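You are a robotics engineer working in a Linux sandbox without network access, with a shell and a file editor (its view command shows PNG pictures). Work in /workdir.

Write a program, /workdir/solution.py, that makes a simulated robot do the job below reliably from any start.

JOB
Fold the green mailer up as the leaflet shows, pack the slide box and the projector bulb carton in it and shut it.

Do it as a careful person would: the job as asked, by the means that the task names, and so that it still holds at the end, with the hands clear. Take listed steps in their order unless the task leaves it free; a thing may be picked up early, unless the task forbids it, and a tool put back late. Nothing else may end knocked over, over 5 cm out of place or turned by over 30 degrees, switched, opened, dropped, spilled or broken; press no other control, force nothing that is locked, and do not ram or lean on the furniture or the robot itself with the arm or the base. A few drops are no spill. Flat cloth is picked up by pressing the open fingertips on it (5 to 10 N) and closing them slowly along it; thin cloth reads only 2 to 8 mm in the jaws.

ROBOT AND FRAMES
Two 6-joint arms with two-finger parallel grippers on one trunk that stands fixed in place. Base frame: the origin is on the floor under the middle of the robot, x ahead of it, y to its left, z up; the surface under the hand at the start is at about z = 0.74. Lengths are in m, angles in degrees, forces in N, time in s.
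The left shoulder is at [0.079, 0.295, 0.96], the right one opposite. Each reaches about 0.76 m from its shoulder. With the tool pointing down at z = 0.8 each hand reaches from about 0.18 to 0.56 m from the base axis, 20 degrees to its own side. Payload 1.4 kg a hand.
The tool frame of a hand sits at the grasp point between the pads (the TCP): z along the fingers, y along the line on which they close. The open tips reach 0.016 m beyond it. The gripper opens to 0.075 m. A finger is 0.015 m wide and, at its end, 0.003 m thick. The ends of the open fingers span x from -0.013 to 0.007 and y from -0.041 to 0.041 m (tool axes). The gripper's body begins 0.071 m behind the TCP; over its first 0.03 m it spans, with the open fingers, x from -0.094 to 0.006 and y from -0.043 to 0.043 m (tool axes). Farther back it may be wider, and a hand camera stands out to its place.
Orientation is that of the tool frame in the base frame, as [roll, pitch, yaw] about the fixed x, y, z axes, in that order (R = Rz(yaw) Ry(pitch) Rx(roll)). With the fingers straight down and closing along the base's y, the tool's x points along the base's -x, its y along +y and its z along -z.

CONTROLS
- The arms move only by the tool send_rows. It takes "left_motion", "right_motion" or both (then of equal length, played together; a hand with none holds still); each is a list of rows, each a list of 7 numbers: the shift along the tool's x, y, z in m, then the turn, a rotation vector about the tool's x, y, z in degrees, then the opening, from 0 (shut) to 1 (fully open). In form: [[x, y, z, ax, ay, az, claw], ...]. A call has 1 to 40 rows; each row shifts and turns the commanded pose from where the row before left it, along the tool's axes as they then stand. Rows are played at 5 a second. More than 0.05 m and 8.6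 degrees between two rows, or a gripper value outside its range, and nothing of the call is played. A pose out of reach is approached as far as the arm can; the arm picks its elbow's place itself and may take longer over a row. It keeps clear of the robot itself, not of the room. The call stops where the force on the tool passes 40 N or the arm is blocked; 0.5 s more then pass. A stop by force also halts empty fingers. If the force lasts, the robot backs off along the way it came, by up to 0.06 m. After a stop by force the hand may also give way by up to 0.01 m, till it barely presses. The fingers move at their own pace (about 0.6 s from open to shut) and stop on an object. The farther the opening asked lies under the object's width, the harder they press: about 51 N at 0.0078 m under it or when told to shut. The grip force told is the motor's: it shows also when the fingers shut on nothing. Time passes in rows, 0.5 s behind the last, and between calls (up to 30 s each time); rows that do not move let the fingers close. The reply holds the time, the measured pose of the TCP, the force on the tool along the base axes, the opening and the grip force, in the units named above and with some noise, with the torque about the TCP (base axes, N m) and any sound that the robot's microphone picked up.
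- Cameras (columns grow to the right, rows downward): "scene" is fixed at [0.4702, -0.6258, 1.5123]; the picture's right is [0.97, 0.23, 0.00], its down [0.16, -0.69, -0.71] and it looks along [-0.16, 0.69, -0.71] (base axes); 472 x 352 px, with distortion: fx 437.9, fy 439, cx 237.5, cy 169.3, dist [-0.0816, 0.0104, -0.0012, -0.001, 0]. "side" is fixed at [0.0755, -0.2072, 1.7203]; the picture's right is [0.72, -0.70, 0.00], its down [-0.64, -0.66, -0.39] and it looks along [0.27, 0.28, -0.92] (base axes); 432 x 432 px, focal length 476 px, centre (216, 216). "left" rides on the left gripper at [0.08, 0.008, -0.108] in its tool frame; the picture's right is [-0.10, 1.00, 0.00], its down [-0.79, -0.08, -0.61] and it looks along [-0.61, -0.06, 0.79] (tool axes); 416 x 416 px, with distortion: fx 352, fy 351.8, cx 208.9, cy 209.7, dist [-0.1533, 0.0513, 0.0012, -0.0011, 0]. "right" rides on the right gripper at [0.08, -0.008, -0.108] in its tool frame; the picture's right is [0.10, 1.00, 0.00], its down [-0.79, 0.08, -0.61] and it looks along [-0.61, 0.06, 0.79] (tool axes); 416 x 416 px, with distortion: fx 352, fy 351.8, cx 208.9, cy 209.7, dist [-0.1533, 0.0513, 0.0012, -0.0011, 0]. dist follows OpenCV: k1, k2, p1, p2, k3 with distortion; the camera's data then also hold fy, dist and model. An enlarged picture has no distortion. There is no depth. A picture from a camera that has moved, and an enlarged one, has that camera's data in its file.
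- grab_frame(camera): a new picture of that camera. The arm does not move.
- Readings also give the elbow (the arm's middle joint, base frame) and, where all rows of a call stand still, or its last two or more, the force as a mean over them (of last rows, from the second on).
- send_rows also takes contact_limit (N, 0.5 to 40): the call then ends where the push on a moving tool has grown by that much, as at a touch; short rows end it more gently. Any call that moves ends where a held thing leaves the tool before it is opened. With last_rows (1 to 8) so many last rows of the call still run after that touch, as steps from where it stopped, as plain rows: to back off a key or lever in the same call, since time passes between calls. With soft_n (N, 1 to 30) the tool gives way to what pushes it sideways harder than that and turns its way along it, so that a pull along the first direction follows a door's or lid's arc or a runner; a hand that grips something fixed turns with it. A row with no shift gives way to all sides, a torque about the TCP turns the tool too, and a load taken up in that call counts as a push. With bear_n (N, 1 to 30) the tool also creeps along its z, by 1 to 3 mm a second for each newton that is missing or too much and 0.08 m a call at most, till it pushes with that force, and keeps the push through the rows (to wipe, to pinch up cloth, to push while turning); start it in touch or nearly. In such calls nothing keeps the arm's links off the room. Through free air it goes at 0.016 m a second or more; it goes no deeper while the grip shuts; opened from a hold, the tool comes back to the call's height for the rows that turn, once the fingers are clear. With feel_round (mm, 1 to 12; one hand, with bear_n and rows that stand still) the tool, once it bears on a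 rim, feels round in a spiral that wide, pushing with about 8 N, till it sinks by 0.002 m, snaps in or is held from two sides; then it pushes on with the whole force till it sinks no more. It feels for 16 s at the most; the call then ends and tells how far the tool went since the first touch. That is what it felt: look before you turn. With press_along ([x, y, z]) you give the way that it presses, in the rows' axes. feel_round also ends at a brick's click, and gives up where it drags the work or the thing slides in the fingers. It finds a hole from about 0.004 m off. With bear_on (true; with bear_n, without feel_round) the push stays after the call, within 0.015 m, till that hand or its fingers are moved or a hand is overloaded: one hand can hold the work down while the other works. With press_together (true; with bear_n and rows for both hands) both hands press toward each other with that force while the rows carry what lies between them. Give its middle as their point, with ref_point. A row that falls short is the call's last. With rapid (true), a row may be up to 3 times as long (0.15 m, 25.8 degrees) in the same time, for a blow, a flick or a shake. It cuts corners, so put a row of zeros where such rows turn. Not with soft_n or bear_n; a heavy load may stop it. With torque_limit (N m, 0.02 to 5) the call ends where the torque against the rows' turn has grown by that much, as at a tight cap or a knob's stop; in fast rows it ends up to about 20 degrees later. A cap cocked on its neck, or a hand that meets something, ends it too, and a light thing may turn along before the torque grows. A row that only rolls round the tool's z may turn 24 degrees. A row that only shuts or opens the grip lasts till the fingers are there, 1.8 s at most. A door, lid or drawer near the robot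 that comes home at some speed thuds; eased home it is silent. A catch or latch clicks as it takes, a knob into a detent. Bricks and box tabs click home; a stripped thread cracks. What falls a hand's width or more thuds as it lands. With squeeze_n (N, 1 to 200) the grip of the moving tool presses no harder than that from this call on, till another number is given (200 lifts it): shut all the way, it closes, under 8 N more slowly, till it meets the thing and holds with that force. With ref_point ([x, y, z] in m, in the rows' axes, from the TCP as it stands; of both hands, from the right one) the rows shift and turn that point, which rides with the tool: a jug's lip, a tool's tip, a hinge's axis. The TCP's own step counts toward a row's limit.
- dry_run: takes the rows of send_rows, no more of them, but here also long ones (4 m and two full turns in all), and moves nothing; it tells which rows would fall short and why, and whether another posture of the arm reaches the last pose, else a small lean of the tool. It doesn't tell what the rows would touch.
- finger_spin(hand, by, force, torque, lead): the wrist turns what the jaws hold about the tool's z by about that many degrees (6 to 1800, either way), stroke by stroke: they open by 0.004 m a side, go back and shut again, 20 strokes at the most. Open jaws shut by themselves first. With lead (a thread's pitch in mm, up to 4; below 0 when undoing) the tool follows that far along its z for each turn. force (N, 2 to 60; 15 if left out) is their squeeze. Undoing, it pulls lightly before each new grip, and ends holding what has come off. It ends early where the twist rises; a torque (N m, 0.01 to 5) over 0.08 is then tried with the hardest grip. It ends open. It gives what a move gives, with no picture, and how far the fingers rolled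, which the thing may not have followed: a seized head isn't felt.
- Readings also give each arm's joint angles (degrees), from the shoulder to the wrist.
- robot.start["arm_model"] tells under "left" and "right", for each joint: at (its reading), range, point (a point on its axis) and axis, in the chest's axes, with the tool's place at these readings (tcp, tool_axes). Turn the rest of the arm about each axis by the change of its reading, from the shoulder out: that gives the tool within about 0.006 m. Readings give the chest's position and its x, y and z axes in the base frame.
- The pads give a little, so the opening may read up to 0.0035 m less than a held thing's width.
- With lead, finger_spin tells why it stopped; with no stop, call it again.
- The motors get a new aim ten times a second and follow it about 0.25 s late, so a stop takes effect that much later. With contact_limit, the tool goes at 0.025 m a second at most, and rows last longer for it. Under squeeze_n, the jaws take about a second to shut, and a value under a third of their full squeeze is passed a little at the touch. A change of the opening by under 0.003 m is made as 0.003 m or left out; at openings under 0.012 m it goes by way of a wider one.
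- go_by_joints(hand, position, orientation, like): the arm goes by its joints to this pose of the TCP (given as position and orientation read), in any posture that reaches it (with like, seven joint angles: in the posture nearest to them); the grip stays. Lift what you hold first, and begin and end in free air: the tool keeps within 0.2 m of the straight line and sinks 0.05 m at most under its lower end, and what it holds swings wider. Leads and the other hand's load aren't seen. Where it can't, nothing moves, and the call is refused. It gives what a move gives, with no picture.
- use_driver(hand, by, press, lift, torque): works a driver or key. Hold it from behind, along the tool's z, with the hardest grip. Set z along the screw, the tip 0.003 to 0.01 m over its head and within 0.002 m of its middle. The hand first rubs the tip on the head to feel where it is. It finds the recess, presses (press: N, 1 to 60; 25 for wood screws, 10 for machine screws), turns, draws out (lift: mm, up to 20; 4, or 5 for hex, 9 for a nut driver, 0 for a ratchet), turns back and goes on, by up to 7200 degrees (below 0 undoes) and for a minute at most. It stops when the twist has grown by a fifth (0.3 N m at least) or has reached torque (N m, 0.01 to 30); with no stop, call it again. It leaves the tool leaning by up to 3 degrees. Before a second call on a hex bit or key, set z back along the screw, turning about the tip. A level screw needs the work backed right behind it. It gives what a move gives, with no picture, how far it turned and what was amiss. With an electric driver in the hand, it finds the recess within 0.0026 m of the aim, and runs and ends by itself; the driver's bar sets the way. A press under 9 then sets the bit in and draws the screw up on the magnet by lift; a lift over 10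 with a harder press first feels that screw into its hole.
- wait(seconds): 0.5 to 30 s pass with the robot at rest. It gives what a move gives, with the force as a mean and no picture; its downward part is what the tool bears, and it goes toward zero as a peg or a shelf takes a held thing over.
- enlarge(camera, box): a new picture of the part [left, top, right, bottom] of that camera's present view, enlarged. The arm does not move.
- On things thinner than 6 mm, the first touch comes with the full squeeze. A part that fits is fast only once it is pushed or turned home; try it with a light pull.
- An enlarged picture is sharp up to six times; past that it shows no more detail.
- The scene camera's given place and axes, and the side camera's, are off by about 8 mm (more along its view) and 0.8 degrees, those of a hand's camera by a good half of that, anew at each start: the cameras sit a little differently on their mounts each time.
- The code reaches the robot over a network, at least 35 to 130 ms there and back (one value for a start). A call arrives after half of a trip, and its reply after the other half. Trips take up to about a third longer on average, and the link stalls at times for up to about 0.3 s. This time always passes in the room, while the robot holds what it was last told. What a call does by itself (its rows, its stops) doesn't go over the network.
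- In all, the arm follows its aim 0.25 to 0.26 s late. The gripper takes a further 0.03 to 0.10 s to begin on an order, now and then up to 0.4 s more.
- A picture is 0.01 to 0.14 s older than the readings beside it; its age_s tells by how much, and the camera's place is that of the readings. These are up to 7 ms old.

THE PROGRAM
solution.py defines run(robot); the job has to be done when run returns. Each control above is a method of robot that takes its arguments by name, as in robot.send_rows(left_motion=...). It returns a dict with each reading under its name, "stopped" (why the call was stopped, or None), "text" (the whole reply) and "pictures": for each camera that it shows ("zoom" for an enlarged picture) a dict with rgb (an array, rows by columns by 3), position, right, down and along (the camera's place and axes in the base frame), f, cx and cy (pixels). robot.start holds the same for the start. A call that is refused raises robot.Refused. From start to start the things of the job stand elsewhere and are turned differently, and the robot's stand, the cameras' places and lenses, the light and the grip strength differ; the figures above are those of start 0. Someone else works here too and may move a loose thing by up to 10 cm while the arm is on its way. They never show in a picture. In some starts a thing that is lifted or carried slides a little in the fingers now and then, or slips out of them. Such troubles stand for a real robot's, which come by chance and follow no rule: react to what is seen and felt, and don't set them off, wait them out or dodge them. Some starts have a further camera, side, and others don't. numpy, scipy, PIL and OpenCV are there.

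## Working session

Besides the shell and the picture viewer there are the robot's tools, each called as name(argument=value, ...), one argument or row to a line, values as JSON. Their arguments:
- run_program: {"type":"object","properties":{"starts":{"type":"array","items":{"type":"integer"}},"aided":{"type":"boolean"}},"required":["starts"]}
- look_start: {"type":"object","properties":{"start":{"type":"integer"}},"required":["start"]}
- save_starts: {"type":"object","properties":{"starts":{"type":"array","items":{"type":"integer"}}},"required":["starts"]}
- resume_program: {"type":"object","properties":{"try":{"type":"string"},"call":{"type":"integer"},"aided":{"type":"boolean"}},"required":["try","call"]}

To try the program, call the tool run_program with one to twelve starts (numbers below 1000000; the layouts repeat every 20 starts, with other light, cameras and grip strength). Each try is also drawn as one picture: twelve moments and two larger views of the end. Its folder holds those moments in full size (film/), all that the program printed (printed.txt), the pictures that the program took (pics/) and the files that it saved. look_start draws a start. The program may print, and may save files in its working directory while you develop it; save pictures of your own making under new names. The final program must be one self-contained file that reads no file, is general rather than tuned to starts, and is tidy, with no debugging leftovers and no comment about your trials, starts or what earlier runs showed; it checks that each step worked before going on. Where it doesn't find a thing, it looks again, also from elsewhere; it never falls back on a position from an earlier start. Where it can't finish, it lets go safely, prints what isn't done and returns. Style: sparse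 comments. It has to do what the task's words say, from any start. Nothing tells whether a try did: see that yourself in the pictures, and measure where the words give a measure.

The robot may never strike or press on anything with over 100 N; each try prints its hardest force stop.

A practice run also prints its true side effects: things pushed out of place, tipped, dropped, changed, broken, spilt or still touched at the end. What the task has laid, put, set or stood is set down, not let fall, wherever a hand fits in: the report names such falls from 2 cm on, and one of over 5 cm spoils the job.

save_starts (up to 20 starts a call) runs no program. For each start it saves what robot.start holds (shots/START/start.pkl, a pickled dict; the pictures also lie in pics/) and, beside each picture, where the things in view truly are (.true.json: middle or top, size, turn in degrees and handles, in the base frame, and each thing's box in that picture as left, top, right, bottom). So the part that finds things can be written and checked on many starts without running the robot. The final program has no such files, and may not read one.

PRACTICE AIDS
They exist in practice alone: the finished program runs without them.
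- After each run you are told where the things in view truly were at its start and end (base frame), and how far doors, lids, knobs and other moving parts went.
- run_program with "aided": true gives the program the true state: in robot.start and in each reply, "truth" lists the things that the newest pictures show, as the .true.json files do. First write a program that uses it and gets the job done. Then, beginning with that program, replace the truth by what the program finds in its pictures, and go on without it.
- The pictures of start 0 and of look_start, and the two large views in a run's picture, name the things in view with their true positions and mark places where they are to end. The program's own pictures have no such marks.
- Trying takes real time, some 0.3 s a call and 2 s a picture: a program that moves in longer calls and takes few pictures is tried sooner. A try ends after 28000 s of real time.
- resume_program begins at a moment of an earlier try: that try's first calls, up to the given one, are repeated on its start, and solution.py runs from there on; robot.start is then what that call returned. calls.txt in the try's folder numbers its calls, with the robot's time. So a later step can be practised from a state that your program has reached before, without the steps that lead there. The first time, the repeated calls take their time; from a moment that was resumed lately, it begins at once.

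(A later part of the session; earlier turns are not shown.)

```bash
cd /workdir; cat src/job.py
```

```text
def pad(gap):
    """The inner corner of the outer finger's tip, as a point of a left hand."""
    return np.array([0, gap / 2, 0.016])


def behind(end, degrees, r, v, off):
    """The point off mm outside the back wall (end 1) or the front wall (end -1), r from its crease."""
    c, s = np.cos(np.radians(degrees)), np.sin(np.radians(degrees))
    return np.array([end * (51.7 + r * c + off * s), v, r * s - off * c])


def fold_force(end, degrees, r, rest=0.0, down=0.0):
    """What it takes to hold a wall there, plus a share of that toward the crease."""
    a = np.radians(degrees)
    force = 4.7 * np.clip(degrees - rest, 0, 0.45 * degrees + 3) / r
    return force * np.array([-end * (np.sin(a) + down * np.cos(a)), 0, np.cos(a) - down * np.sin(a)])


def lid_pose(degrees):
    return panel_poses(np.eye(4), {"back": 89.5, "lid": degrees})["lid"]


def side_creases(side):
    return [f"{side} {part}" for part in ("outer", "top", "inner")]


def slack(goal):
    goal.push = np.zeros(3)
    return goal


WORK = station(0.4)
REST = placed((280, 420, 960), lean(0, 0, X))
TOUR = ((15, 90, -120, -40, -20, 240), (0, -20, 110, -60, -20, 260), (15, 40, 110, 60, 80, 330), (45, -20, -10, 20, 60, 320),
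        (45, -40, -100, -40, 80, 240), (65, -10, -80, -60, 40, 320), (65, -10, -90, -20, 40, 310), (55, 0, -40, 40, -20, 330),
        (50, 10, -50, 40, 20, 310), (10, 90, 50, 60, 80, 280), (0, -10, -70, 0, 60, 240), (35, -40, -100, -40, -60, 220))
# The hand's tilt, bearing and roll while a flap of the lid is at 0, 30, 90, 120, 150 and 170 degrees.
TUCK_POSTURES = ((50, 50, 45, 42, 40, 40), (-8, -4, 14, 35, 58, 70), (0, 0, 20, 60, 120, 150))
WING_POSTURES = ((58, 58, 58, 58, 62, 64), (-12, -7, 14, 24, 42, 54), (-5, -15, 0, 0, 0, 0))
# By the lid's angle: the tuck's bend, the fingertip's place on it, its push inward and down, and the hand's tilt.
FORK = np.array([(0, 102, 30, 0, 5, 8), (8, 105, 30, 0, 5, 5), (15, 108, 30, 0, 5.5, 0), (30, 112, 32, 0, 6.5, 0), (38, 113, 34, 0, 7, -2),
                 (45, 114, 35, 0.3, 7.5, -4), (52, 114, 35, 0.7, 8, -7), (59, 114, 35, 1, 8, -12), (67, 114, 35, 1.2, 8, -19)]).T


class Job:
    def __init__(self, robot):
        self.robot, self.arms = robot, Arms(robot)
        self.eyes = Eyes(robot, self.arms)
        self.frame = self.home = np.eye(4)
        self.angle = dict.fromkeys(CREASES, 0.0)
        self.item, self.loose = {}, []

    def goal(self, side, T, gap=None, push=(0, 0, 0), tip=TIP):
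        """A goal given for the left hand in the mailer's frame; the right hand takes its mirror image."""
        flip = np.array([1, 1 if side == "left" else -1, 1])
        return Goal(self.frame @ sided(side, T), gap, self.frame[:3, :3] @ (flip * push), flip * tip)

    def point(self, side, p, R, gap=None, push=(0, 0, 0), tip=TIP):
        return self.goal(side, placed(p, R, tip), gap, push, tip)

    def where(self, side, tip=TIP):
        """Where a point of the hand is, in mm and as a left hand would have it."""
        return 1000 * at(sided(side, inv(self.frame) @ self.arms[side].true()), tip)

    def move(self, side, *goals, **options):
        self.arms.go({side: list(goals)}, **options)

    def press(self, side, force=18):
        """Bears down where the hand is, as hard as its soft wrist allows."""
        a = self.arms[side]
        give = np.degrees(np.abs(a.torques(a.aim_q, np.r_[Z, np.cross(a.aim[:3, :3] @ TIP, Z)])[1] / STIFF)).max()
        self.move(side, Goal(push=-Z * min(force, 10 / give)))

    def hold(self, side, u, v, R, gap=0.06, force=18):
        self.unload(side)
        self.move(side, self.point(side, (u, v, 45), R, gap), self.point(side, (u, v, 14), R), step=0.025)
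        self.move(side, self.point(side, (u, v, 2), R), step=0.004)
        self.press(side, force)

    def against(self, side, goals, **options):
        """Moves one hand while the other, which holds the mailer, takes up its push."""
        holder, braces = self.arms[other(side)], []
        for g in goals:
            level = g.push * [1, 1, 0]
            braces.append(Goal(push=holder.push[2] * Z - 0.7 * level, twist=-0.7 * np.cross(at(g.T, g.tip) - at(holder.aim, TIP), level)[2]))
        self.arms.go({side: goals, holder.side: braces}, **options)

    def rise(self, side, height=0.05):
        a = self.arms[side]
        self.move(side, Goal(a.aim, push=np.zeros(3)), Goal(pose(Z * height) @ a.aim))

    def holds(self, side):
        return self.arms[side].push.any()

    def unload(self, side, height=0.035):
        if self.holds(side):
            self.rise(side, height)

    def withdraw(self):
        """Sets down what the hands carry, lets go of what they hold or push, and takes them back the way they came."""
        for s, a in self.arms.arm.items():
            if a.taken is not None:
                with suppress(Trouble):
                    self.travel(s, pose(0.012 * Z) @ a.taken, height=0.84)
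                    self.put(s, a.taken)
            here = np.argmin([np.linalg.norm(misfit(T, a.true()) * np.repeat((1, 0.002), 3)) for T in a.trail])
            with suppress(Trouble):
                self.move(s, *[Goal(T, push=0 * Z) for T in a.trail[here::-1]])
            with suppress(Trouble):
                self.move(s, Goal(gap=a.opening + 0.008, push=0 * Z), rest=3, squeeze_n=200)
                self.move(s, Goal(a.aim @ pose(-0.06 * Z)), step=0.015)
            with suppress(Trouble):
                self.retire(s)

    @contextmanager
    def attempt(self, doubt={}):
        """If the step inside goes wrong, the hands are drawn back and the mailer is looked at anew."""
        try:
            yield
        except Trouble as trouble:
            print(f"Drawing back, as {trouble}.")
            self.withdraw()
            self.locate(doubt)

    def insist(self, step, least, tries=4):
        """Repeats a step till the creases in least are seen to stay folded that far."""
        for attempt in range(tries + 1):
            short = [c for c in least if self.angle[c] < least[c]]
            if not short:
                return
            if attempt == tries:
                raise Trouble(f"the crease '{short[0]}' does not stay folded")
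            with self.attempt(dict.fromkeys(least, (0, 120))):
                step(attempt)

    def slide(self, target):
        """One stroke of two fingertips that slide the mailer toward the target. They creep ahead of it on the way."""
        flanks = mm((0, 135, 0), (0, -135, 0))
        share = min(1, 0.125 / np.linalg.norm(at(target, flanks) - at(self.frame, flanks), axis=1).max())
        goal, beyond = (blend(self.frame, target, share * gain) for gain in (1, 1.33))
        strokes = {}
        for s, sign in zip(SIDES, (1, -1)):
            for spot in mm((-15, 135, 1), (20, 125, 1), (35, 110, 1), (70, 102, 1)) * (1, sign, 1):
                spot = spot - (at(inv(goal) @ beyond, spot) - spot) / 2
                strokes[s] = at(self.frame, spot), at(beyond, spot)
                if min(p[0] for p in strokes[s]) > 0.235:
                    break

        def both(end, up=0.0, down=0.0, pull=0.0):
            return {s: Goal(pose(p[end] + up * Z) @ sided(s, placed((0, 0, 0), lean(15, 0, X))), 0, pull * unit(p[1] - p[0]) - down * Z) for s, p in strokes.items()}

        for s, g in both(0, 0.02).items():
            self.travel(s, g.T, 0, 0.8)
        self.arms.go(both(0, 0.002), step=0.005)
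        self.arms.go(both(0, 0, 7))
        with suppress(Trouble):
            self.arms.go({s: [g, both(1, 0, 7, 3)[s]] for s, g in both(0, 0, 7, 3).items()}, step=0.012, rest=1)
            for _ in range(3):
                lag = {s: (strokes[s][1] - at(self.arms[s].true(), TIP)) * [1, 1, 0] for s in SIDES}
                log('lag ' + ' '.join(f3(lag[s][:2]) + f3(self.arms[s].force, 1) for s in SIDES))
                if max(map(np.linalg.norm, lag.values())) < 0.005:
                    break
                self.arms.go({s: Goal(pose(np.clip(0.8 * lag[s], -0.012, 0.012)) @ self.arms[s].aim) for s in SIDES}, step=0.006, rest=1)
        self.arms.go({s: Goal(pose((at(a.true(), TIP) - at(a.aim, TIP)) * [1, 1, 0]) @ a.aim, push=-4 * Z) for s, a in self.arms.arm.items()})
        self.arms.go({s: [Goal(push=0 * Z), Goal(pose(0.035 * Z) @ a.aim)] for s, a in self.arms.arm.items()})
        self.frame = goal
        self.see()

    def lies(self, target, leeway=1.0):
        return np.abs(misfit(target, self.frame)[[0, 1, 5]] / (0.008, 0.01, 2.5)).max() < leeway

    def drag(self, target, leeway=1.0):
        """Slides the mailer to the target, unless it is there within the leeway."""
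        for attempt in range(8):
            if self.lies(target, max(1, attempt / 3) if attempt else leeway):
                return
            with self.attempt():
                self.slide(target)
        raise Trouble("the mailer does not slide into place")

    def pry(self, side, u, v, inward, degrees, margin=4):
        """Lifts a flat flap. One fingertip stands beyond its crease, the other pad grips its edge, and the hand rocks over."""
        way = -1 if inward @ X > 0.5 else 1
        axis, upright = np.cross(Z, inward), axes(-Z, -way * inward)
        R, toe = rot(axis, -3) @ upright, pad(way * FULL)
        start = np.array([u, v, -1.5]) - margin * inward
        foot = start + 75 * inward + 3 * Z
        self.move(side, self.point(side, start + 40 * Z, R, FULL, tip=toe), self.point(side, start + 10 * Z, R, tip=toe))

        def rocked(a):
            return self.point(side, foot, rot(axis, a) @ upright, 0.045, -21 * Z, pad(-way * (FULL - margin / 1000)))

        with suppress(Trouble):
            planted = self.point(side, start + 55 * inward + 2.5 * Z, R, push=-24 * Z, tip=pad(-way * 0.035))
            self.move(side, self.point(side, start, R, tip=toe), planted, step=0.004)
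            self.move(side, Goal(gap=0.045), rocked(1), turn=0.5, squeeze_n=8)
            log('pry1', side)
            self.move(side, rocked(4), rocked(degrees), turn=7, rest=8, squeeze_n=14)
            log('pry2', side)
        a = self.arms[side]
        self.move(side, Goal(gap=a.opening + 0.005, push=0 * Z), Goal(pose(0.03 * Z) @ a.aim), squeeze_n=200)

    def reaches(self, side, *poses):
        return all(self.arms[side].solve(pose(Z * lift) @ T)[1] > 4 for T in poses for lift in (0, 0.07))

    def grasp(self, side, places, steep=False):
        return next((G for G in grasps(steep) if self.reaches(side, *(T @ G for T in places))), None)

    def travel(self, side, T, gap=None, height=0.86):
        """Goes up, across and down to T."""
        self.unload(side)
        a = self.arms[side]
        self.move(side, *[Goal(P, gap) for P in (*a.raised(a.aim, height), *a.raised(T, height), T)])

    def spot_item(self, name, near):
        """Takes a close look whether the item is about there, and notes its pose if so."""
        views = self.eyes.look(at(near, ring(name, 0)), 0.5, 26)
        score, T = match_label(views, name, near)
        log_item(views, name, near, T, score)
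        if score > 0.55:
            self.item[name] = T
        return score > 0.55

    def viewpoints(self, sides):
        """Yields once as the hands are, and then from each of a few other places."""
        yield
        for y in (300, 80):
            for side in sides:
                self.retire(other(side))
                self.travel(side, sided(side, placed((300, y, 930), lean(0, 12))), 0)
                self.arms.wait(0.5)
                yield

    def find(self, name):
        """Looks for an item where it was, and then all over the table."""
        if name in self.item and self.spot_item(name, self.item[name]):
            return
        order = 1 if name == "slide box" else -1
        for _ in self.viewpoints(SIDES[::order]):
            for half in TABLE_HALVES[::order]:
                if any(self.spot_item(name, T) for T in candidates(self.eyes.look(half, 0.15), name)[:3]):
                    return
        raise Trouble(f"the {name} is not found")

    def pick(self, name, plan):
        """Takes an item up. The plan gives the hand, the grasp and the place to go to for the pose that the item has."""
        width = SIZE[name][1]
        for _ in range(6):
            side, G, place = plan(self.item[name])
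            was = self.item[name]
            self.travel(side, pose(0.045 * Z) @ was @ G, min(FULL, width + 0.024))
            self.find(name)
            moved = misfit(was, self.item[name])
            if np.linalg.norm(moved[:2]) > 0.012 or abs(moved[5]) > 10 or np.linalg.norm(self.arms[side].aim[:2, 3] - was[:2, 3]) > 0.03:
                continue
            T = self.item[name] @ G
            self.move(side, Goal(pose(0.03 * Z) @ T), Goal(T), step=0.01)
            self.move(side, Goal(gap=0), rest=7, squeeze_n=20)
            log('picked', side)
            if abs(self.arms[side].opening - width) < 0.005:
                self.arms[side].taken = T
                return side, G, place
            self.move(side, Goal(gap=FULL), Goal(pose(0.08 * Z) @ T), rest=1, squeeze_n=200)
            self.find(name)
        raise Trouble(f"the {name} cannot be picked up")

    def put(self, side, T):
        a = self.arms[side]
        self.move(side, Goal(T, push=-2 * Z), step=0.004, rest=2)
        log('put', side)
        a.taken = None
        self.move(side, Goal(gap=a.opening + 0.006, push=0 * Z), rest=3, squeeze_n=200)

    def parking(self, name, T, needed, wanted):
        """A hand, a grasp and a place for the item at T: off the ground that is needed, and if it can be off that wanted later."""
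        side = "left" if T[1, 3] > 0 else "right"
        others = [footprint(n, P, 0.02) for n, P in self.item.items() if n != name]
        for ground in (Ground(needed + wanted + others), Ground(needed + others)):
            for place in spots(side):
                if ground.around(footprint(name, place)) > 0.014:
                    for spot in (place, place @ pose(R=rot(Z, 180))):
                        G = self.grasp(side, [T, spot])
                        if G is not None:
                            return side, G, spot
        raise Trouble(f"there is no place for the {name}")

    def clear(self, name, needed, wanted=()):
        """Takes an item off the ground that is needed; if no more ground is wanted, to where it is easy to take."""
        for _ in range(4):
            T = self.item[name]
            handy = wanted or self.grasp("left" if T[1, 3] > 0 else "right", [T], steep=True) is not None
            if handy and Ground(needed).around(footprint(name, T)) > 0.008:
                return True
            with self.attempt():
                side, G, spot = self.pick(name, lambda T: self.parking(name, T, needed, list(wanted)))
                self.travel(side, pose(0.012 * Z) @ spot @ G, height=0.775)
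                self.put(side, spot @ G)
                self.move(side, Goal(pose(0.07 * Z) @ spot @ G))
                self.item[name] = spot
< truncated lines 302-589 >
...     self.angle.update({outer: 90, top: 72, inner: max(12, self.angle[inner])})
        self.see({outer: (0, 100), top: (0, 100)})
        if self.angle[outer] < 75 or self.angle[top] < 45:
            raise Trouble(f"the {side} flap has not come up")

    def sweep_in(self, side):
        """The other hand takes the flap over and sweeps the inner wall down, with the first one behind the outer wall."""
        sweeper = other(side)
        self.move(sweeper, Goal(gap=0.03, push=0 * Z), rest=2, squeeze_n=200)
        self.rise(sweeper, 0.075)
        self.move(sweeper, self.point(sweeper, (-20, 10, 120), lean(20, 23), 0), self.point(sweeper, (-3, -27, 105), lean(20, 23)))
        self.move(sweeper, self.point(sweeper, (-3, -25, 68), lean(20, 23), 0, (0, 0, -2)), step=0.01)
        R = lean(42, 24)
        self.move(side, self.point(side, (-30, 55, 100), R), self.point(side, (-10, 108, 85), R), self.point(side, (-10, 96, 45), R), step=0.02)
        self.see({side + " top": (40, 110)})
        for v, z, out, push, back in ((-26, 40, 25, (0, -2), 0), (-45, 18, 30, (-1, -1), 1), (-64, 11, 38, (-3, -1), 3)):
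            self.arms.go({sweeper: self.point(sweeper, (-10, v, z), lean(out, 23), 0, (0, *push)), side: self.point(side, (-10, 88, 40), R, 0, (0, -back, 0))}, step=0.012)
            log('in', sweeper)

    def clamp(self, side):
        """The two hands squeeze the walls onto the ears. The one inside then draws its wall down and plants itself on the base."""
        sweeper, R = other(side), lean(42, 24)
        for z, push, back in ((11, (-6, 0), 6), (11, (-10, 0), 10), (11, (-12, 0), 12), (5, (-8, -6), 8), (5, (-4, -10), 2)):
            self.arms.go({sweeper: self.point(sweeper, (-10, -72, z), lean(40, 24), 0, (0, *push)), side: self.point(side, (-10, 88, 22), R, 0, (0, -back, 0))}, step=0.012, rest=2)
            log('in', sweeper)
        self.move(side, Goal(push=0 * Z), self.point(side, (-10, 115, 70), R))
        self.angle.update({side + " top": 81, side + " inner": 95})
        self.see()

    def presser(self, side, z, out=10, push=(0, 0), v=78):
        return self.point(side, (-12, v, z), lean(out, 24), 0.004, (0, *push))

    def seat(self, side):
        """Presses on the top strip while the other hand keeps the tab over its slot."""
        sweeper, clicks = other(side), self.arms.clicks
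        self.move(side, self.presser(side, 110, 20, v=130), self.presser(side, 85))
        self.move(side, self.presser(side, 71), self.presser(side, 69, 10, (0, -6)), step=0.005, rest=2)
        for f, b, z, d in ((6, 4, 5, 4), (10, 5, 10, 0), (14, 5, 12, 0), (18, 5, 12, 0), (18, 1, 12, 0)):
            self.arms.go({sweeper: self.point(sweeper, (-8, -73, z), lean(40, 23), 0, (0, -b, -d)), side: self.presser(side, 69, 10, (-0.5 * b, -f))}, rest=4)
            log(f'seat {f} {self.arms.clicks}', side)
            if self.arms.clicks > clicks:
                break
        self.arms.go({sweeper: self.point(sweeper, (-10, -72, 5), lean(40, 24), 0, (0, -2, -10)), side: self.presser(side, 69, 10, (0, -6))})
        self.move(side, self.presser(side, 70), self.presser(side, 90), self.presser(side, 110, 20, v=130))
        self.see()

    def latch(self, side, clicks):
        """Works the inner wall home till its tab is heard to click, and presses the wall's top down."""
        sweeper = other(side)
        for _ in range(3):
            self.clamp(side)
            if self.arms.clicks == clicks:
                if self.angle["back"] < 87:
                    self.prop_back(side)
                self.seat(side)
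            if self.arms.clicks > clicks:
                break
            self.move(side, self.point(side, (-10, 110, 70), lean(42, 24), 0), self.point(side, (-10, 90, 22), lean(42, 24)), step=0.015)
        else:
            raise Trouble(f"the {side} tab does not click into its slot")
        self.move(sweeper, self.point(sweeper, (-10, -72, 5), lean(40, 24), 0, (0, 0, -6)), self.point(sweeper, (-10, -62, 16), lean(40, 23)))
        self.move(sweeper, self.point(sweeper, (-10, -10, 80), lean(35, 23)), self.point(sweeper, (-10, 50, 110), lean(25, 23)), self.point(sweeper, (-20, 150, 120), lean(25, 20)))
        self.see()
        self.move(side, self.presser(side, 110, 20, v=110), self.presser(side, 85, 0))
        self.move(side, self.presser(side, 70, 0), self.presser(side, 67, 0, (0, -15)), step=0.005, rest=3)
        self.rise(side, 0.05)
        self.move(side, self.point(side, (-20, 150, 120), lean(25, 20)))
        self.angle.update({f"{side} front ear": 90, f"{side} back ear": 90, **dict(zip(side_creases(side), (90, 86, 93)))})
        self.see({side + " outer": (40, 92)})

    def side_wall(self, side):
        def step(attempt):
            clicks = self.arms.clicks
            self.pinch_front(other(side))
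            if not self.lies(WORK, 3.5):
                self.carry(other(side), WORK)
            if self.angle["back"] < 78:
                self.prop_back(side)
            self.raise_flap(side)
            self.sweep_in(side)
            self.latch(side, clicks)

        self.insist(step, dict(zip(side_creases(side), (80, 60, 60))), 3)

    def right_wall(self):
        self.side_wall("right")

    def left_wall(self):
        self.side_wall("left")
        self.angle.update(front=89.5, back=90)
        self.loose = []

    def in_box(self, name, floor):
        """Whether the item is seen lying in the box, if need be from above."""
        place = self.frame @ pose(mm(4, 0, 0) + floor * Z, rot(Z, 90))
        found = self.spot_item(name, place)
        for side in SIDES:
            if not found:
                beside, above = (self.point(side, (-40, v, 135), lean(0, 0, X), FULL) for v in (215, 90))
                self.move(side, beside, above, rest=2)
                found = self.spot_item(name, place)
                self.move(side, beside)
        return found

    def stow(self, name, floor):
        """Sets an item down in the box, with the hand tipped back a little to stay off the lid."""
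        def spot(yaw, u=7, v=0, z=0):
            return self.frame @ pose(mm(u, v, z + 3) + floor * Z, rot(Y, -5) @ rot(Z, yaw))

        def plan(T):
            side = "left" if T[1, 3] > self.frame[1, 3] else "right"
            self.move(other(side), self.point(other(side), (-30, 230, 130), lean(15, 10)))
            for G in grasps(True) + grasps():
                for yaw in (90, -90):
                    if self.reaches(side, T @ G, spot(yaw) @ G):
                        return side, G, yaw
            raise Trouble(f"the {name} is out of reach")

        for _ in range(4):
            with self.attempt():
                side, G, yaw = self.pick(name, plan)
                sign, over = (1 if side == "left" else -1), 80 - 1000 * floor

                def through(*places, step):
                    self.move(side, *[Goal(spot(yaw, *p) @ G) for p in places], step=step)

                self.travel(side, spot(yaw, -30, sign * 190, 25 - 1000 * floor) @ G, height=0.775)
                self.see()
                through((-30, sign * 160, over), (-30, sign * 30, over), (-12, 0, over), (-10, 0, over - 25), step=0.025)
                through((5, 0, 10), step=0.012)
                self.put(side, spot(yaw) @ G)
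                through((5, 0, 15), step=0.005)
                through((-10, 0, over - 20), (-25, 0, over + 10), (-30, sign * 200, over + 20), step=0.02)
                self.see()
            if self.in_box(name, floor):
                return
            self.find(name)
            if Ground([rectangle(self.frame, mm(-55, -85), mm(55, 85))]).around(footprint(name, self.item[name])) == 0:
                break
        raise Trouble(f"the {name} does not lie in the box")

    def pack(self):
        self.stow("slide box", HALF)
        self.stow("bulb carton", HALF + SIZE["slide box"][2])

    def carry(self, side, target):
        """Slides the box, held by its front wall, to the target."""
        a = self.arms[side]
        self.move(side, Goal(push=1 * unit(target[:3, 3] - self.frame[:3, 3]) - Z), Goal(target @ inv(self.frame) @ a.true()), step=0.012, turn=3, rest=2)
        self.press(side, 6)
        self.frame = target
        self.see()

    def let_go(self, side, back=0.07, tilt=12):
        if self.holds(side):
            a = self.arms[side]
            self.move(side, Goal(gap=0.02, push=0 * Z), rest=2, squeeze_n=200)
            T = about(at(a.aim, TIP), self.frame[:3, 1], -tilt) @ a.aim
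            self.move(side, Goal(T), Goal(T @ pose(-back * Z)))

    def shift(self, side, target):
        """Brings the box to the target, and lets go of it."""
        for attempt in range(4):
            if self.lies(target, 1 + attempt / 2):
                return self.let_go(side)
            with self.attempt():
                if not self.holds(side):
                    self.pinch_front(side)
                self.carry(side, target)
        raise Trouble("the box does not slide into place")

    def pinch_lid(self, side):
        R = aimed(55, 0, -90)
        self.move(side, self.point(side, (-10, 190, 170), aimed(40, 10, -45), 0.03), *[self.point(side, (53, 48, 125) - d * R[:, 2], R) for d in (100, 0)])
        self.move(side, Goal(gap=0), rest=6, squeeze_n=50)
        self.press(side, 5)
        self.see()

    def overfold(self, side, name, spot, table, asked, force, give=0.0):
        """Bends a flap of the lid far over with a fingertip at that spot of the blank, so that it springs back to about square.
        The lid may give by so many degrees meanwhile."""
        def finger(a, shift=(0, 0, 0), give=0.0):
            T = panel_poses(np.eye(4), {"back": 89.5, "lid": np.interp(a, (0, 25, 70, 110), (0, give, give, 0)), name: a})[name]
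            R = aimed(*(np.interp(a, (0, 30, 90, 120, 150, 170), k) for k in table))
            return self.point(side, 1000 * at(T, mm(*spot, -5)) + shift, R, 0, np.interp(a, (-10, 10), (0, force)) * T[:3, 2])

        self.move(side, finger(-15, (-50, 150, 30)), finger(-15, (0, 100, 20)), finger(-15))
        for part in np.array_split(np.linspace(-10, asked, asked // 9), 4):
            self.against(side, [finger(a, give=give) for a in part])
            log(f'over {part[-1]:.0f}', side)
        self.arms.wait(2)
        self.against(side, [slack(finger(a)) for a in np.linspace(asked, 0.4 * asked, 11)[1:]] + [slack(finger(0.37 * asked, (-10, 110, 30)))])
        self.see({name.replace("left", side): (0, 130)})

    def tuck(self, attempt):
        if not self.holds("right"):
            self.shift("right", station(0.375))
            self.pinch_lid("right")
        self.overfold("left", "tuck", (216.5 + 46, 5), TUCK_POSTURES, 102 + 4 * attempt, 4.4)

    def left_wing(self, attempt):
        if not self.holds("right"):
            self.pinch_lid("right")
        self.overfold("left", "left wing", (116.7 + 40, 72 + 40), WING_POSTURES, 175, 2.8)

    def right_wing(self, attempt):
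        if not self.holds("left"):
            self.pinch_front("left")
        self.overfold("right", "left wing", (116.7 + 40, 72 + 40), WING_POSTURES, 175, 2.8, 14 if self.angle["right wing"] < 20 else 5)

    def lid_flaps(self):
        self.insist(self.tuck, {"tuck": 45})
        self.insist(self.left_wing, {"left wing": 88})
        self.let_go("right", 0.1, 0)
        self.insist(self.right_wing, {"right wing": 88}, 5)
        self.shift("left", station(0.36))

    def lay_lid(self):
        """One fingertip lies on the tuck and bends it in, the other on the lid. They lay it over till the tuck is behind the front wall.
        Returns the spot where the one on the lid has got to."""
        def fork(lid, short=0.0, off=0.0, up=0.0):
            bend, b, inward, down, tilt = (np.interp(lid, FORK[0], k) for k in FORK[1:])
            P = panel_poses(np.eye(4), {"back": 89.5, "lid": lid, "tuck": bend - short})
            q = 1000 * at(P["tuck"], mm(216.5 + b + short / 10, 8, -1.5))
            R, normal = rot(Y, tilt) @ lean(np.interp(lid, (15, 60), (28, 12)), 0, X), P["lid"][:3, 2]
            gap = (off + 1.5 + (q - 1000 * at(P["lid"], mm(216.5, 0, 0))) @ normal) / -(R[:, 1] @ normal) / 1000
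            return self.point("left", q + up * Z, R, gap, max(0, 1 - short / 40) * np.array([inward, 0, -down]), pad(-gap))

        first, R = min(self.angle["lid"], 50), lean(28, 0, X)
        self.move("left", self.point("left", (-80, 70, 170), R), self.point("left", (-60, 40, 222), R), fork(first, 42, 8, 38), fork(first, 42, 8, 10))
        self.move("left", fork(first, 22, 8), fork(first, 2, 6), fork(first), step=0.005)
        self.angle["tuck"] = 102
        self.see({"lid": (first, first + 20)})
        for part in ((8, 15), (22, 30), (38, 45), (52,), (59,), (67,)):
            self.move("left", *[fork(max(first, a)) for a in part], step=0.006, rest=1)
            log(f'lid {part[-1]}', "left")
        self.angle["tuck"] = 106
        self.see({"lid": (40, 92)})
        return at(inv(lid_pose(self.angle["lid"])), self.where("left", pad(self.arms["left"].opening)) / 1000)[:2]

    def shut(self, attempt):
        """Lays the lid over and presses it home with one fingertip."""
        def thumb(a, force, gap=FULL, up=0):
            return self.point("left", 1000 * at(lid_pose(a), (*spot, -HALF)) + up * Z, lean(12, 0, X), gap, -force * Z, pad(gap))

        self.watch("right")
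        if self.angle["lid"] < 64:
            spot = self.lay_lid()
            self.move("left", thumb(self.angle["lid"], 6, self.arms["left"].opening), thumb(self.angle["lid"] + 2, 6), step=0.006, turn=4, rest=2)
        else:
            spot = mm(171, 8)
            self.travel("left", thumb(self.angle["lid"], 0, up=15).T, FULL, 0.88)
        self.angle["tuck"] = 90
        self.see({"lid": (40, 92)})
        self.move("left", thumb(84, 6), thumb(91, 10), step=0.006, rest=2)
        log('lid', "left")
        self.move("left", thumb(90, 0), step=0.001)
        self.rise("left", 0.06)
        self.watch("left")
        self.arms.wait(3)
        self.see({"lid": (20, 92)})

    def close(self):
        self.insist(self.shut, {"lid": 86}, 3)
        self.retire(*SIDES)


STEPS = (("find the blank", Job.survey), ("make room", Job.square), ("lift the back wall", Job.raise_back), ("fold the back wall", Job.back_wall),
         ("fold the front wall", Job.front_wall), ("turn the ears in", Job.ears), ("roll the right wall", Job.right_wall),
         ("roll the left wall", Job.left_wall), ("pack the slide box and the bulb carton", Job.pack),
         ("fold the tuck and the wings", Job.lid_flaps), ("shut the lid", Job.close))


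def run(robot):
    job = Job(robot)
    for k, (what, step) in enumerate(STEPS):
        try:
            step(job)
        except Exception as trouble:
            print(f"Stopped, as {trouble}. Not done: {'; '.join(left for left, _ in STEPS[k:])}.")
            with suppress(Exception):
                job.withdraw()
            return
        print(f"Done: {what}.")
```

```bash
cd /workdir; sed -n 300,592p src/job.py
```

```text
                self.move(side, Goal(pose(0.07 * Z) @ spot @ G))
                self.item[name] = spot
            self.find(name)
        return False

    def retire(self, *sides):
        """Takes the hands out of the way, to where their cameras overlook the table."""
        self.arms.go({s: [Goal(T) for T in (*self.arms[s].raised(self.arms[s].aim, 0.9), sided(s, REST))] for s in sides}, step=0.045, turn=8, rest=2)

    def tour(self, side):
        """Pictures of the blank from the hand's camera, in many postures."""
        centre = np.clip(at(self.frame, mm(60, 0, 0)), (0.35, -0.09, 0), (0.41, 0.09, 1))
        mount, views = self.eyes.mount["left"], []
        for *posture, x, y, distance in TOUR:
            R = aimed(*posture)
            T = pose(centre) @ sided(side, pose(mm(x, y, 0) - R @ at(mount, mm(0, 0, distance)), R))
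            try:
                self.move(side, Goal(T), step=0.045, turn=8, rest=2)
                views.append(self.eyes.grab(side))
            except Trouble:
                pass
        self.move(side, Goal(pose([0.3, 0, 0.95]) @ sided(side, pose(0.25 * Y, lean(0)))), step=0.045, turn=8)
        self.retire(side)
        return views

    def survey(self):
        """Finds the blank, and uses it to learn where the arms and the cameras truly are."""
        self.retire(*SIDES)
        for _ in range(4):
            views = [self.eyes.grab(name) for name in self.eyes.lens]
            self.frame = scan([(v, v.green, faces(self.angle, 0.022)) for v in views], pose([0.33, 0, TABLE + HALF]), 0.25, 70, 14)[0]
            points = at(self.frame, 1.2 * RIM)
            views = [self.eyes.zoom(name, points) for name in self.eyes.fixed] + self.tour("left") + self.tour("right")
            views += [self.eyes.zoom(name, points) for name in self.eyes.fixed]
            views = [v for v in views if self.eyes.align(v, self.frame, 0.07)]
            if min(sum(v.name == s for v in views) for s in SIDES) < 7:
                continue
            self.frame, misfits = self.eyes.calibrate(views, self.frame)
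            log_survey(views, misfits)
            for s in SIDES:
                self.arms[s].resync()
            if np.sort(misfits)[-2] < 2.5:
                return
        raise Trouble("the mailer is not found")

    def see(self, doubt={}):
        """Looks where the mailer is and how it is folded. The creases in doubt may be anywhere in their ranges."""
        extremes = [faces({**self.angle, **{c: span[k] for c, span in doubt.items()}}, 0.02) for k in (0, 1)]
        views = self.eyes.look(at(self.frame, np.vstack(extremes)))
        if views:
            frame, angle, share = track(views, self.frame, self.angle, doubt, self.loose)
            log_see(views, frame, angle, doubt, share)
            if share < 0.35:
                raise Trouble("the mailer is not where it should be")
            self.frame, self.angle = pose([*frame[:2, 3], TABLE + HALF], rot(Z, swing(X, frame[:3, 0], Z))), angle

    def locate(self, doubt={}):
        """Looks for the mailer where it was, and then all round."""
        with suppress(Trouble):
            return self.see(doubt)
        for _ in self.viewpoints(SIDES):
            views = [self.eyes.grab(name) for name in self.eyes.lens]
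            self.frame = scan([(v, v.green, faces(self.angle, 0.016)) for v in views], self.frame, 0.16, 45, 14)[0]
            with suppress(Trouble):
                return self.see(doubt)
        raise Trouble("the mailer is not found")

    def watch(self, *sides):
        """Takes the hands to where their cameras see the mailer from the side."""
        self.arms.go({s: self.point(s, (-10, 215, 120), lean(30, 0, X), FULL) for s in sides}, rest=2)

    def square(self):
        """Clears the table and slides the blank in front of the robot, little farther out than it has reached so far."""
        for name in SIZE:
            self.find(name)
        self.home = station(np.clip(at(self.frame, RIM)[:, 0].max() + 0.008 - LENGTH, 0.27, 0.305))
        cleared = {name: self.clear(name, sweep(self.frame, self.home), ELBOW_ROOM) for name in SIZE}
        self.locate()
        self.drag(self.home)
        for name in SIZE:
            if not cleared[name]:
                self.find(name)
            if not self.clear(name, ELBOW_ROOM):
                raise Trouble(f"the {name} stays in the way")

    def lift_back(self):
        """A finger slips under the ear and lifts the back wall, as far as the holding hand leaves it room."""
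        gap, room = 0.06, self.frame[0, 3] > 0.29
        tip, most, stiff = pad(gap), 120 if room else 70, 2 * (self.angle["back"] < 12)

        def finger(a, v=66):
            R = aimed(np.interp(a, (70, 120), (81, 71)), np.interp(a, (70, 100), (5, -2)), np.clip(a - 42, 0, 70))
            return self.point("left", behind(1, a, 55, v, 2), R, gap, fold_force(1, a, 55, 15) + np.interp(a, (35, 70), (stiff, 0)) * Z, tip)

        def wedge(p, tilt=69, push=(0, 0, 0)):
            return self.point("left", p, aimed(tilt, 5), gap, push, tip)

        self.move("left", self.point("left", (70, 165, 70), aimed(30, 25), gap, tip=tip), wedge((95, 150, 25)))
        self.hold("right", *((-24, 38) if room else (268 - 1000 * self.frame[0, 3], 22)), lean(42, 0, X), 0.05)
        self.move("left", wedge((95, 142, 1)), wedge((95, 140, 1), push=(0, 0, -1.5)), wedge((95, 110, 1), push=(0, -1.5, -1.5)),
                  wedge((95, 90, 4), push=(0, -2, 0)), step=0.008)
        log('wedged', 'left')
        self.against("left", [wedge((95, 86, 12), 71, (0, -1, 2)), wedge((98, 78, 19), 75, (0, -1, 3)), finger(27)], turn=3)
        log('under', 'left')
        self.against("left", [finger(a) for a in np.linspace(34, most, most // 10)])
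        self.arms.wait(8)
        log('raised', 'left')
        self.against("left", [slack(finger(*k)) for k in ((0.66 * most,), (0.54 * most,), (0.42 * most,), (0.42 * most, 150))])
        self.rise("right", 0.03)
        self.move("left", self.point("left", (60, 200, 120), aimed(45, -20)))
        self.see({"back": (0, 90), "left back ear": (0, 50)})

    def raise_back(self):
        def lifted():
            return at(panel_poses(np.eye(4), self.angle)["left back ear"], mm(95, 127, 0))[2]

        def step(attempt):
            self.drag(station(0.305) if self.angle["back"] > 20 else self.home, 1.8)
            if lifted() < 0.008:
                self.watch("right")
                self.travel("left", self.point("left", (80, 94, 60), lean(0)).T, FULL, 0.8)
                self.pry("left", 80, 127, -Y, 30)
                self.see({"left back ear": (0, 50)})
            if lifted() > 0.006:
                self.lift_back()

        self.loose = ["back"]
        self.insist(step, {"back": 44}, 8)

    def over_back(self, attempt):
        """Pinches an ear, whose crease passes the turn on to the wall, and bends the wall as far over as it goes."""
        self.drag(station(0.32), 4.5)
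        first, asked, ear = self.angle["back"], 146, max(self.angle["left back ear"], np.interp(self.angle["back"], (44, 56), (7, 2)))

        def grip(a, away=0, gap=None, down=0.0, ear=ear):
            T = panel_poses(np.eye(4), {"back": a, "left back ear": ear})["left back ear"]
            R = T[:3, :3] @ axes(rot(Z, -57) @ -Y, Z)
            return self.point("left", 1000 * at(T, mm(85, 106, 0)) - away * R[:, 2], R, gap, (0, 0, -down))

        def bent(a, down, ear=0.0):
            return grip(a, down=down, ear=np.interp(a, (62, 90, 127, 160), (ear, 0, 0, -30)))

        self.move("right", self.point("right", (-10, 170, 70), lean(42, 0, X), 0.07))
        self.move("left", grip(first, 75, 0.028), grip(first, 35), grip(first), step=0.02)
        self.move("left", Goal(gap=0), rest=6, squeeze_n=50)
        log('pinched', 'left')
        self.frame, self.angle["back"] = station(0.34) @ pose(R=rot(Z, -2)), max(first, 62)
        self.move("left", grip(self.angle["back"], down=0.3), step=0.008, turn=3, rest=2)
        self.see()
        self.hold("right", -10, 155, lean(42, 0, X), 0.07)
        self.move("left", *[bent(a, np.interp(a, (55, 110), (2.5, 6)), ear) for a in np.linspace(self.angle["back"], asked, 15)], rest=2)
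        self.angle["left back ear"] = 0
        for _ in range(3):
            log(f'over {asked:.0f}', 'left')
            self.see({"back": (100, 150)})
            if self.angle["back"] > 141:
                break
            asked += min(7, 145 - self.angle["back"])
            self.move("left", bent(asked, 7), turn=3, rest=2)
        self.arms.wait(12)
        self.move("left", *[bent(a, np.interp(a, (90, 130), (0.5, 5))) for a in np.linspace(asked, 86, 10)])
        self.move("left", Goal(gap=0.028, push=0 * Z), rest=3, squeeze_n=200)
        self.move("left", grip(84, 60, ear=0), self.point("left", (30, 200, 120), aimed(40)))
        self.rise("right", 0.06)
        self.see({"back": (20, 100)})

    def back_wall(self):
        self.insist(self.over_back, {"back": 77}, 3)

    def pry_front(self, attempt):
        self.drag(WORK, 2 if attempt else 1)
        self.move("right", self.point("right", (-10, 170, 80), lean(40, 0, X)))
        self.pry("left", -116.3 + self.angle["front"] / 8, 66, X, 29)
        self.see({"front": (0, 50)})

    def over_front(self, attempt):
        """A fingertip bends the front wall as far over as it goes. It pushes near the holding hand, so as not to turn the mailer."""
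        def finger(a):
            flank = np.radians(max(a, 76))
            p = behind(-1, a, 64.6, -70, 5) + 12 * np.array([np.cos(flank), 0, -np.sin(flank)])
            force = fold_force(-1, a, 55, 10, np.interp(a, (10, 50, 80), (1.5, 0.7, 0.3)))
            near = np.interp(self.frame[0, 3], (0.38, 0.405), (21, 29))
            return self.point("left", np.maximum(p, (-200, -100, 4)), lean(35, np.interp(a, (50, 150), (near, 20)), X), 0, force)

        self.drag(WORK, 2.5)
        self.hold("right", -10, 150, lean(42, 0, X), 0.07)
        first, asked = self.angle["front"], 156 + 6 * attempt
        self.travel("left", pose(-0.012 * X) @ finger(first).T, 0, 0.83)
        self.against("left", [finger(a) for a in np.linspace(first, asked, 2 + int((asked - first) / 7))])
        log('fold', 'left')
        self.arms.wait(14)
        self.against("left", [slack(finger(a)) for a in np.linspace(asked, 65, 5)[1:]])
        self.see({"front": (20, 100)})
        self.rise("left", 0.06)

    def front_wall(self):
        self.insist(self.pry_front, {"front": 15}, 7)
        self.loose = ["back", "front"]
        self.insist(self.over_front, {"front": 77}, 3)

    def ear(self, side, wall):
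        """Turns an ear in and presses it against its wall, so that it springs back to about square.
        Only the fingertip touches it, low down, as the wall would give otherwise."""
        end, name = (1 if wall == "back" else -1), f"left {wall} ear"
        tilts, yaws = ((-5, -5, 0, 19), (45, 55, 75, 75)) if wall == "back" else ((12, 12, 3, -10), (70,) * 4)

        def finger(a, shift=(0, 0, 0)):
            T = panel_poses(np.eye(4), {wall: 78, name: a})[name]
            tilt, yaw = (np.interp(a, (0, 45, 100, 160), k) for k in (tilts, yaws))
            p = np.maximum(1000 * at(T, mm(end * 69, 112, -6)), (-99, 0, 15)) + shift
            force = np.interp(a, (-10, 10, 50, 80, 170), (0, 3, 3, 1.8, 1.8))
            return self.point(side, p, rot(X, -37) @ rot(Y, -tilt) @ rot(Z, yaw) @ lean(0), 0, force * T[:3, 2])

        self.move(side, finger(-25, (0, 75, 80)), finger(-25, (10 * end, 42, 28)))
        self.move(side, finger(-25, (10 * end, 0, 0)), finger(-20), step=0.015)
        self.against(side, [finger(a) for a in np.linspace(-10, 175, 21)])
        log('ear', side)
        self.arms.wait(2)
        self.against(side, [slack(finger(a)) for a in np.linspace(175, 70, 12)[1:]] + [slack(finger(65, (0, 65, 85)))])
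        self.see({f"{side} {wall} ear": (0, 130), wall: (50, 90)})

    def ears(self):
        """The other hand stands in the box, where its fingers also keep the walls from passing upright."""
        def step(attempt):
            holder, R = other(side), lean(15, 0, X)
            if not self.holds(holder):
                self.drag(WORK, 2)
                self.move(side, self.point(side, (-30, 210, 120), lean(30)))
                self.rise(holder, max(0, 0.84 - self.arms[holder].aim[2, 3]))
                self.move(holder, self.point(holder, (-5, 120, 100), R, 0.05), self.point(holder, (0, 45, 90), R))
                self.hold(holder, 0, 45, R, FULL)
                self.see()
            self.ear(side, wall)

        self.unload("right", 0.09)
        for side in SIDES:
            for wall in ("back", "front"):
                self.insist(step, {f"{side} {wall} ear": 80}, 3)
            self.unload(other(side), 0.09)

    def pinch_front(self, side):
        """Takes the front wall between the pads and holds it upright."""
        def grip(a, up=0, gap=None, push=0, back=0):
            R = rot(Y, a - 90 - back) @ lean(24, 0, X)
            return self.point(side, behind(-1, a, 44, 48, 0) - up * R[:, 2], R, gap, (0, 0, -push))

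        first = self.angle["front"]
        back = np.clip(first - 72, 0, 17)
        self.move(side, grip(first, 65, 0.04, back=back), grip(first, back=back), grip(first, back=back / 6))
        self.move(side, Goal(gap=0), rest=6, squeeze_n=30)
        log('pinched', side)
        self.move(side, grip(first, push=4), grip(89, push=8), turn=4)
        self.angle["front"] = 89
        self.see()

    def prop_back(self, side):
        def finger(a, v=66, off=4, f=0):
            R = aimed(*(np.interp(a, (50, 57, 70, 85), k) for k in ((79, 78, 69, 66), (-10, -12, -12, -12))))
            return self.point(side, behind(1, a, 48, v, off), R, 0, (-f, 0, 0))

        clear, first = self.point(side, (0, 160, 90), lean(42, 24), 0), min(78, self.angle["back"] - 2)
        self.move(side, clear, finger(first, 150, 12), finger(first, 66, 10), step=0.02)
        self.move(side, finger(90, f=2), step=0.004, rest=4)
        self.move(side, finger(76, 66, 6), step=0.004)
        self.move(side, finger(76, 150, 12), clear, step=0.02)
        self.see({"back": (60, 92)})

    def raise_flap(self, side):
        """The holder tips the mailer, so that a finger gets under the side flap. It stands the flap up and bends it over the ears."""
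        holder, (outer, top, inner) = other(side), side_creases(side)
        level, bear, sign = self.arms[holder].aim, self.arms[holder].push[2] * Z, 1 if side == "left" else -1
        bend = min(60, self.angle[top] + self.angle[inner])

        def arc(centre, a, r, force, out=42, near=24):
            c, s = np.cos(np.radians(a)), np.sin(np.radians(a))
            return self.point(side, (-30, centre[0] + r * c, centre[1] + r * s), lean(out, near), 0, (0, -s * force, c * force))

        def lifting(a, r):
            return arc((83.3, 0), a, r, np.interp(a, (3, 25), (0, 1.1)), np.interp(a, (20, 70), (52, 42)), np.interp(a, (10, 50), (10, 24)))

        self.move(side, self.point(side, (-30, 238, 70), lean(52, 10), 0))
        tipped = about(at(self.frame, mm(0, -sign * 83.3, 0)), self.frame[:3, 0], 6.5 * sign) @ level
        self.arms.go({holder: Goal(tipped, push=-Z), side: lifting(2.5, 150)}, step=0.015, turn=2, rest=2)
        self.move(side, lifting(3, 123), step=0.01)
        self.arms.go({holder: Goal(level, push=bear), side: lifting(5, 121)}, step=0.008, turn=2)
        self.angle.update({c: max(5, self.angle[c]) for c in (outer, top, inner)})
        self.see({outer: (0, self.angle[outer] + 15)})
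        self.against(side, [lifting(a + bend / 2, 118 * np.cos(np.radians(bend / 2))) for a in range(15, 90, 10)])
        self.against(side, [arc((83.3, 65), a, 51, 2) for a in np.linspace(90 + bend, 165, 6)])
        self.angle.update({outer: 90, top: 72, inner: max(12, self.angle[inner])})
        self.see({outer: (0, 100), top: (0, 100)})
        if self.angle[outer] < 75 or self.angle[top] < 45:
            raise Trouble(f"the {side} flap has not come up")
```

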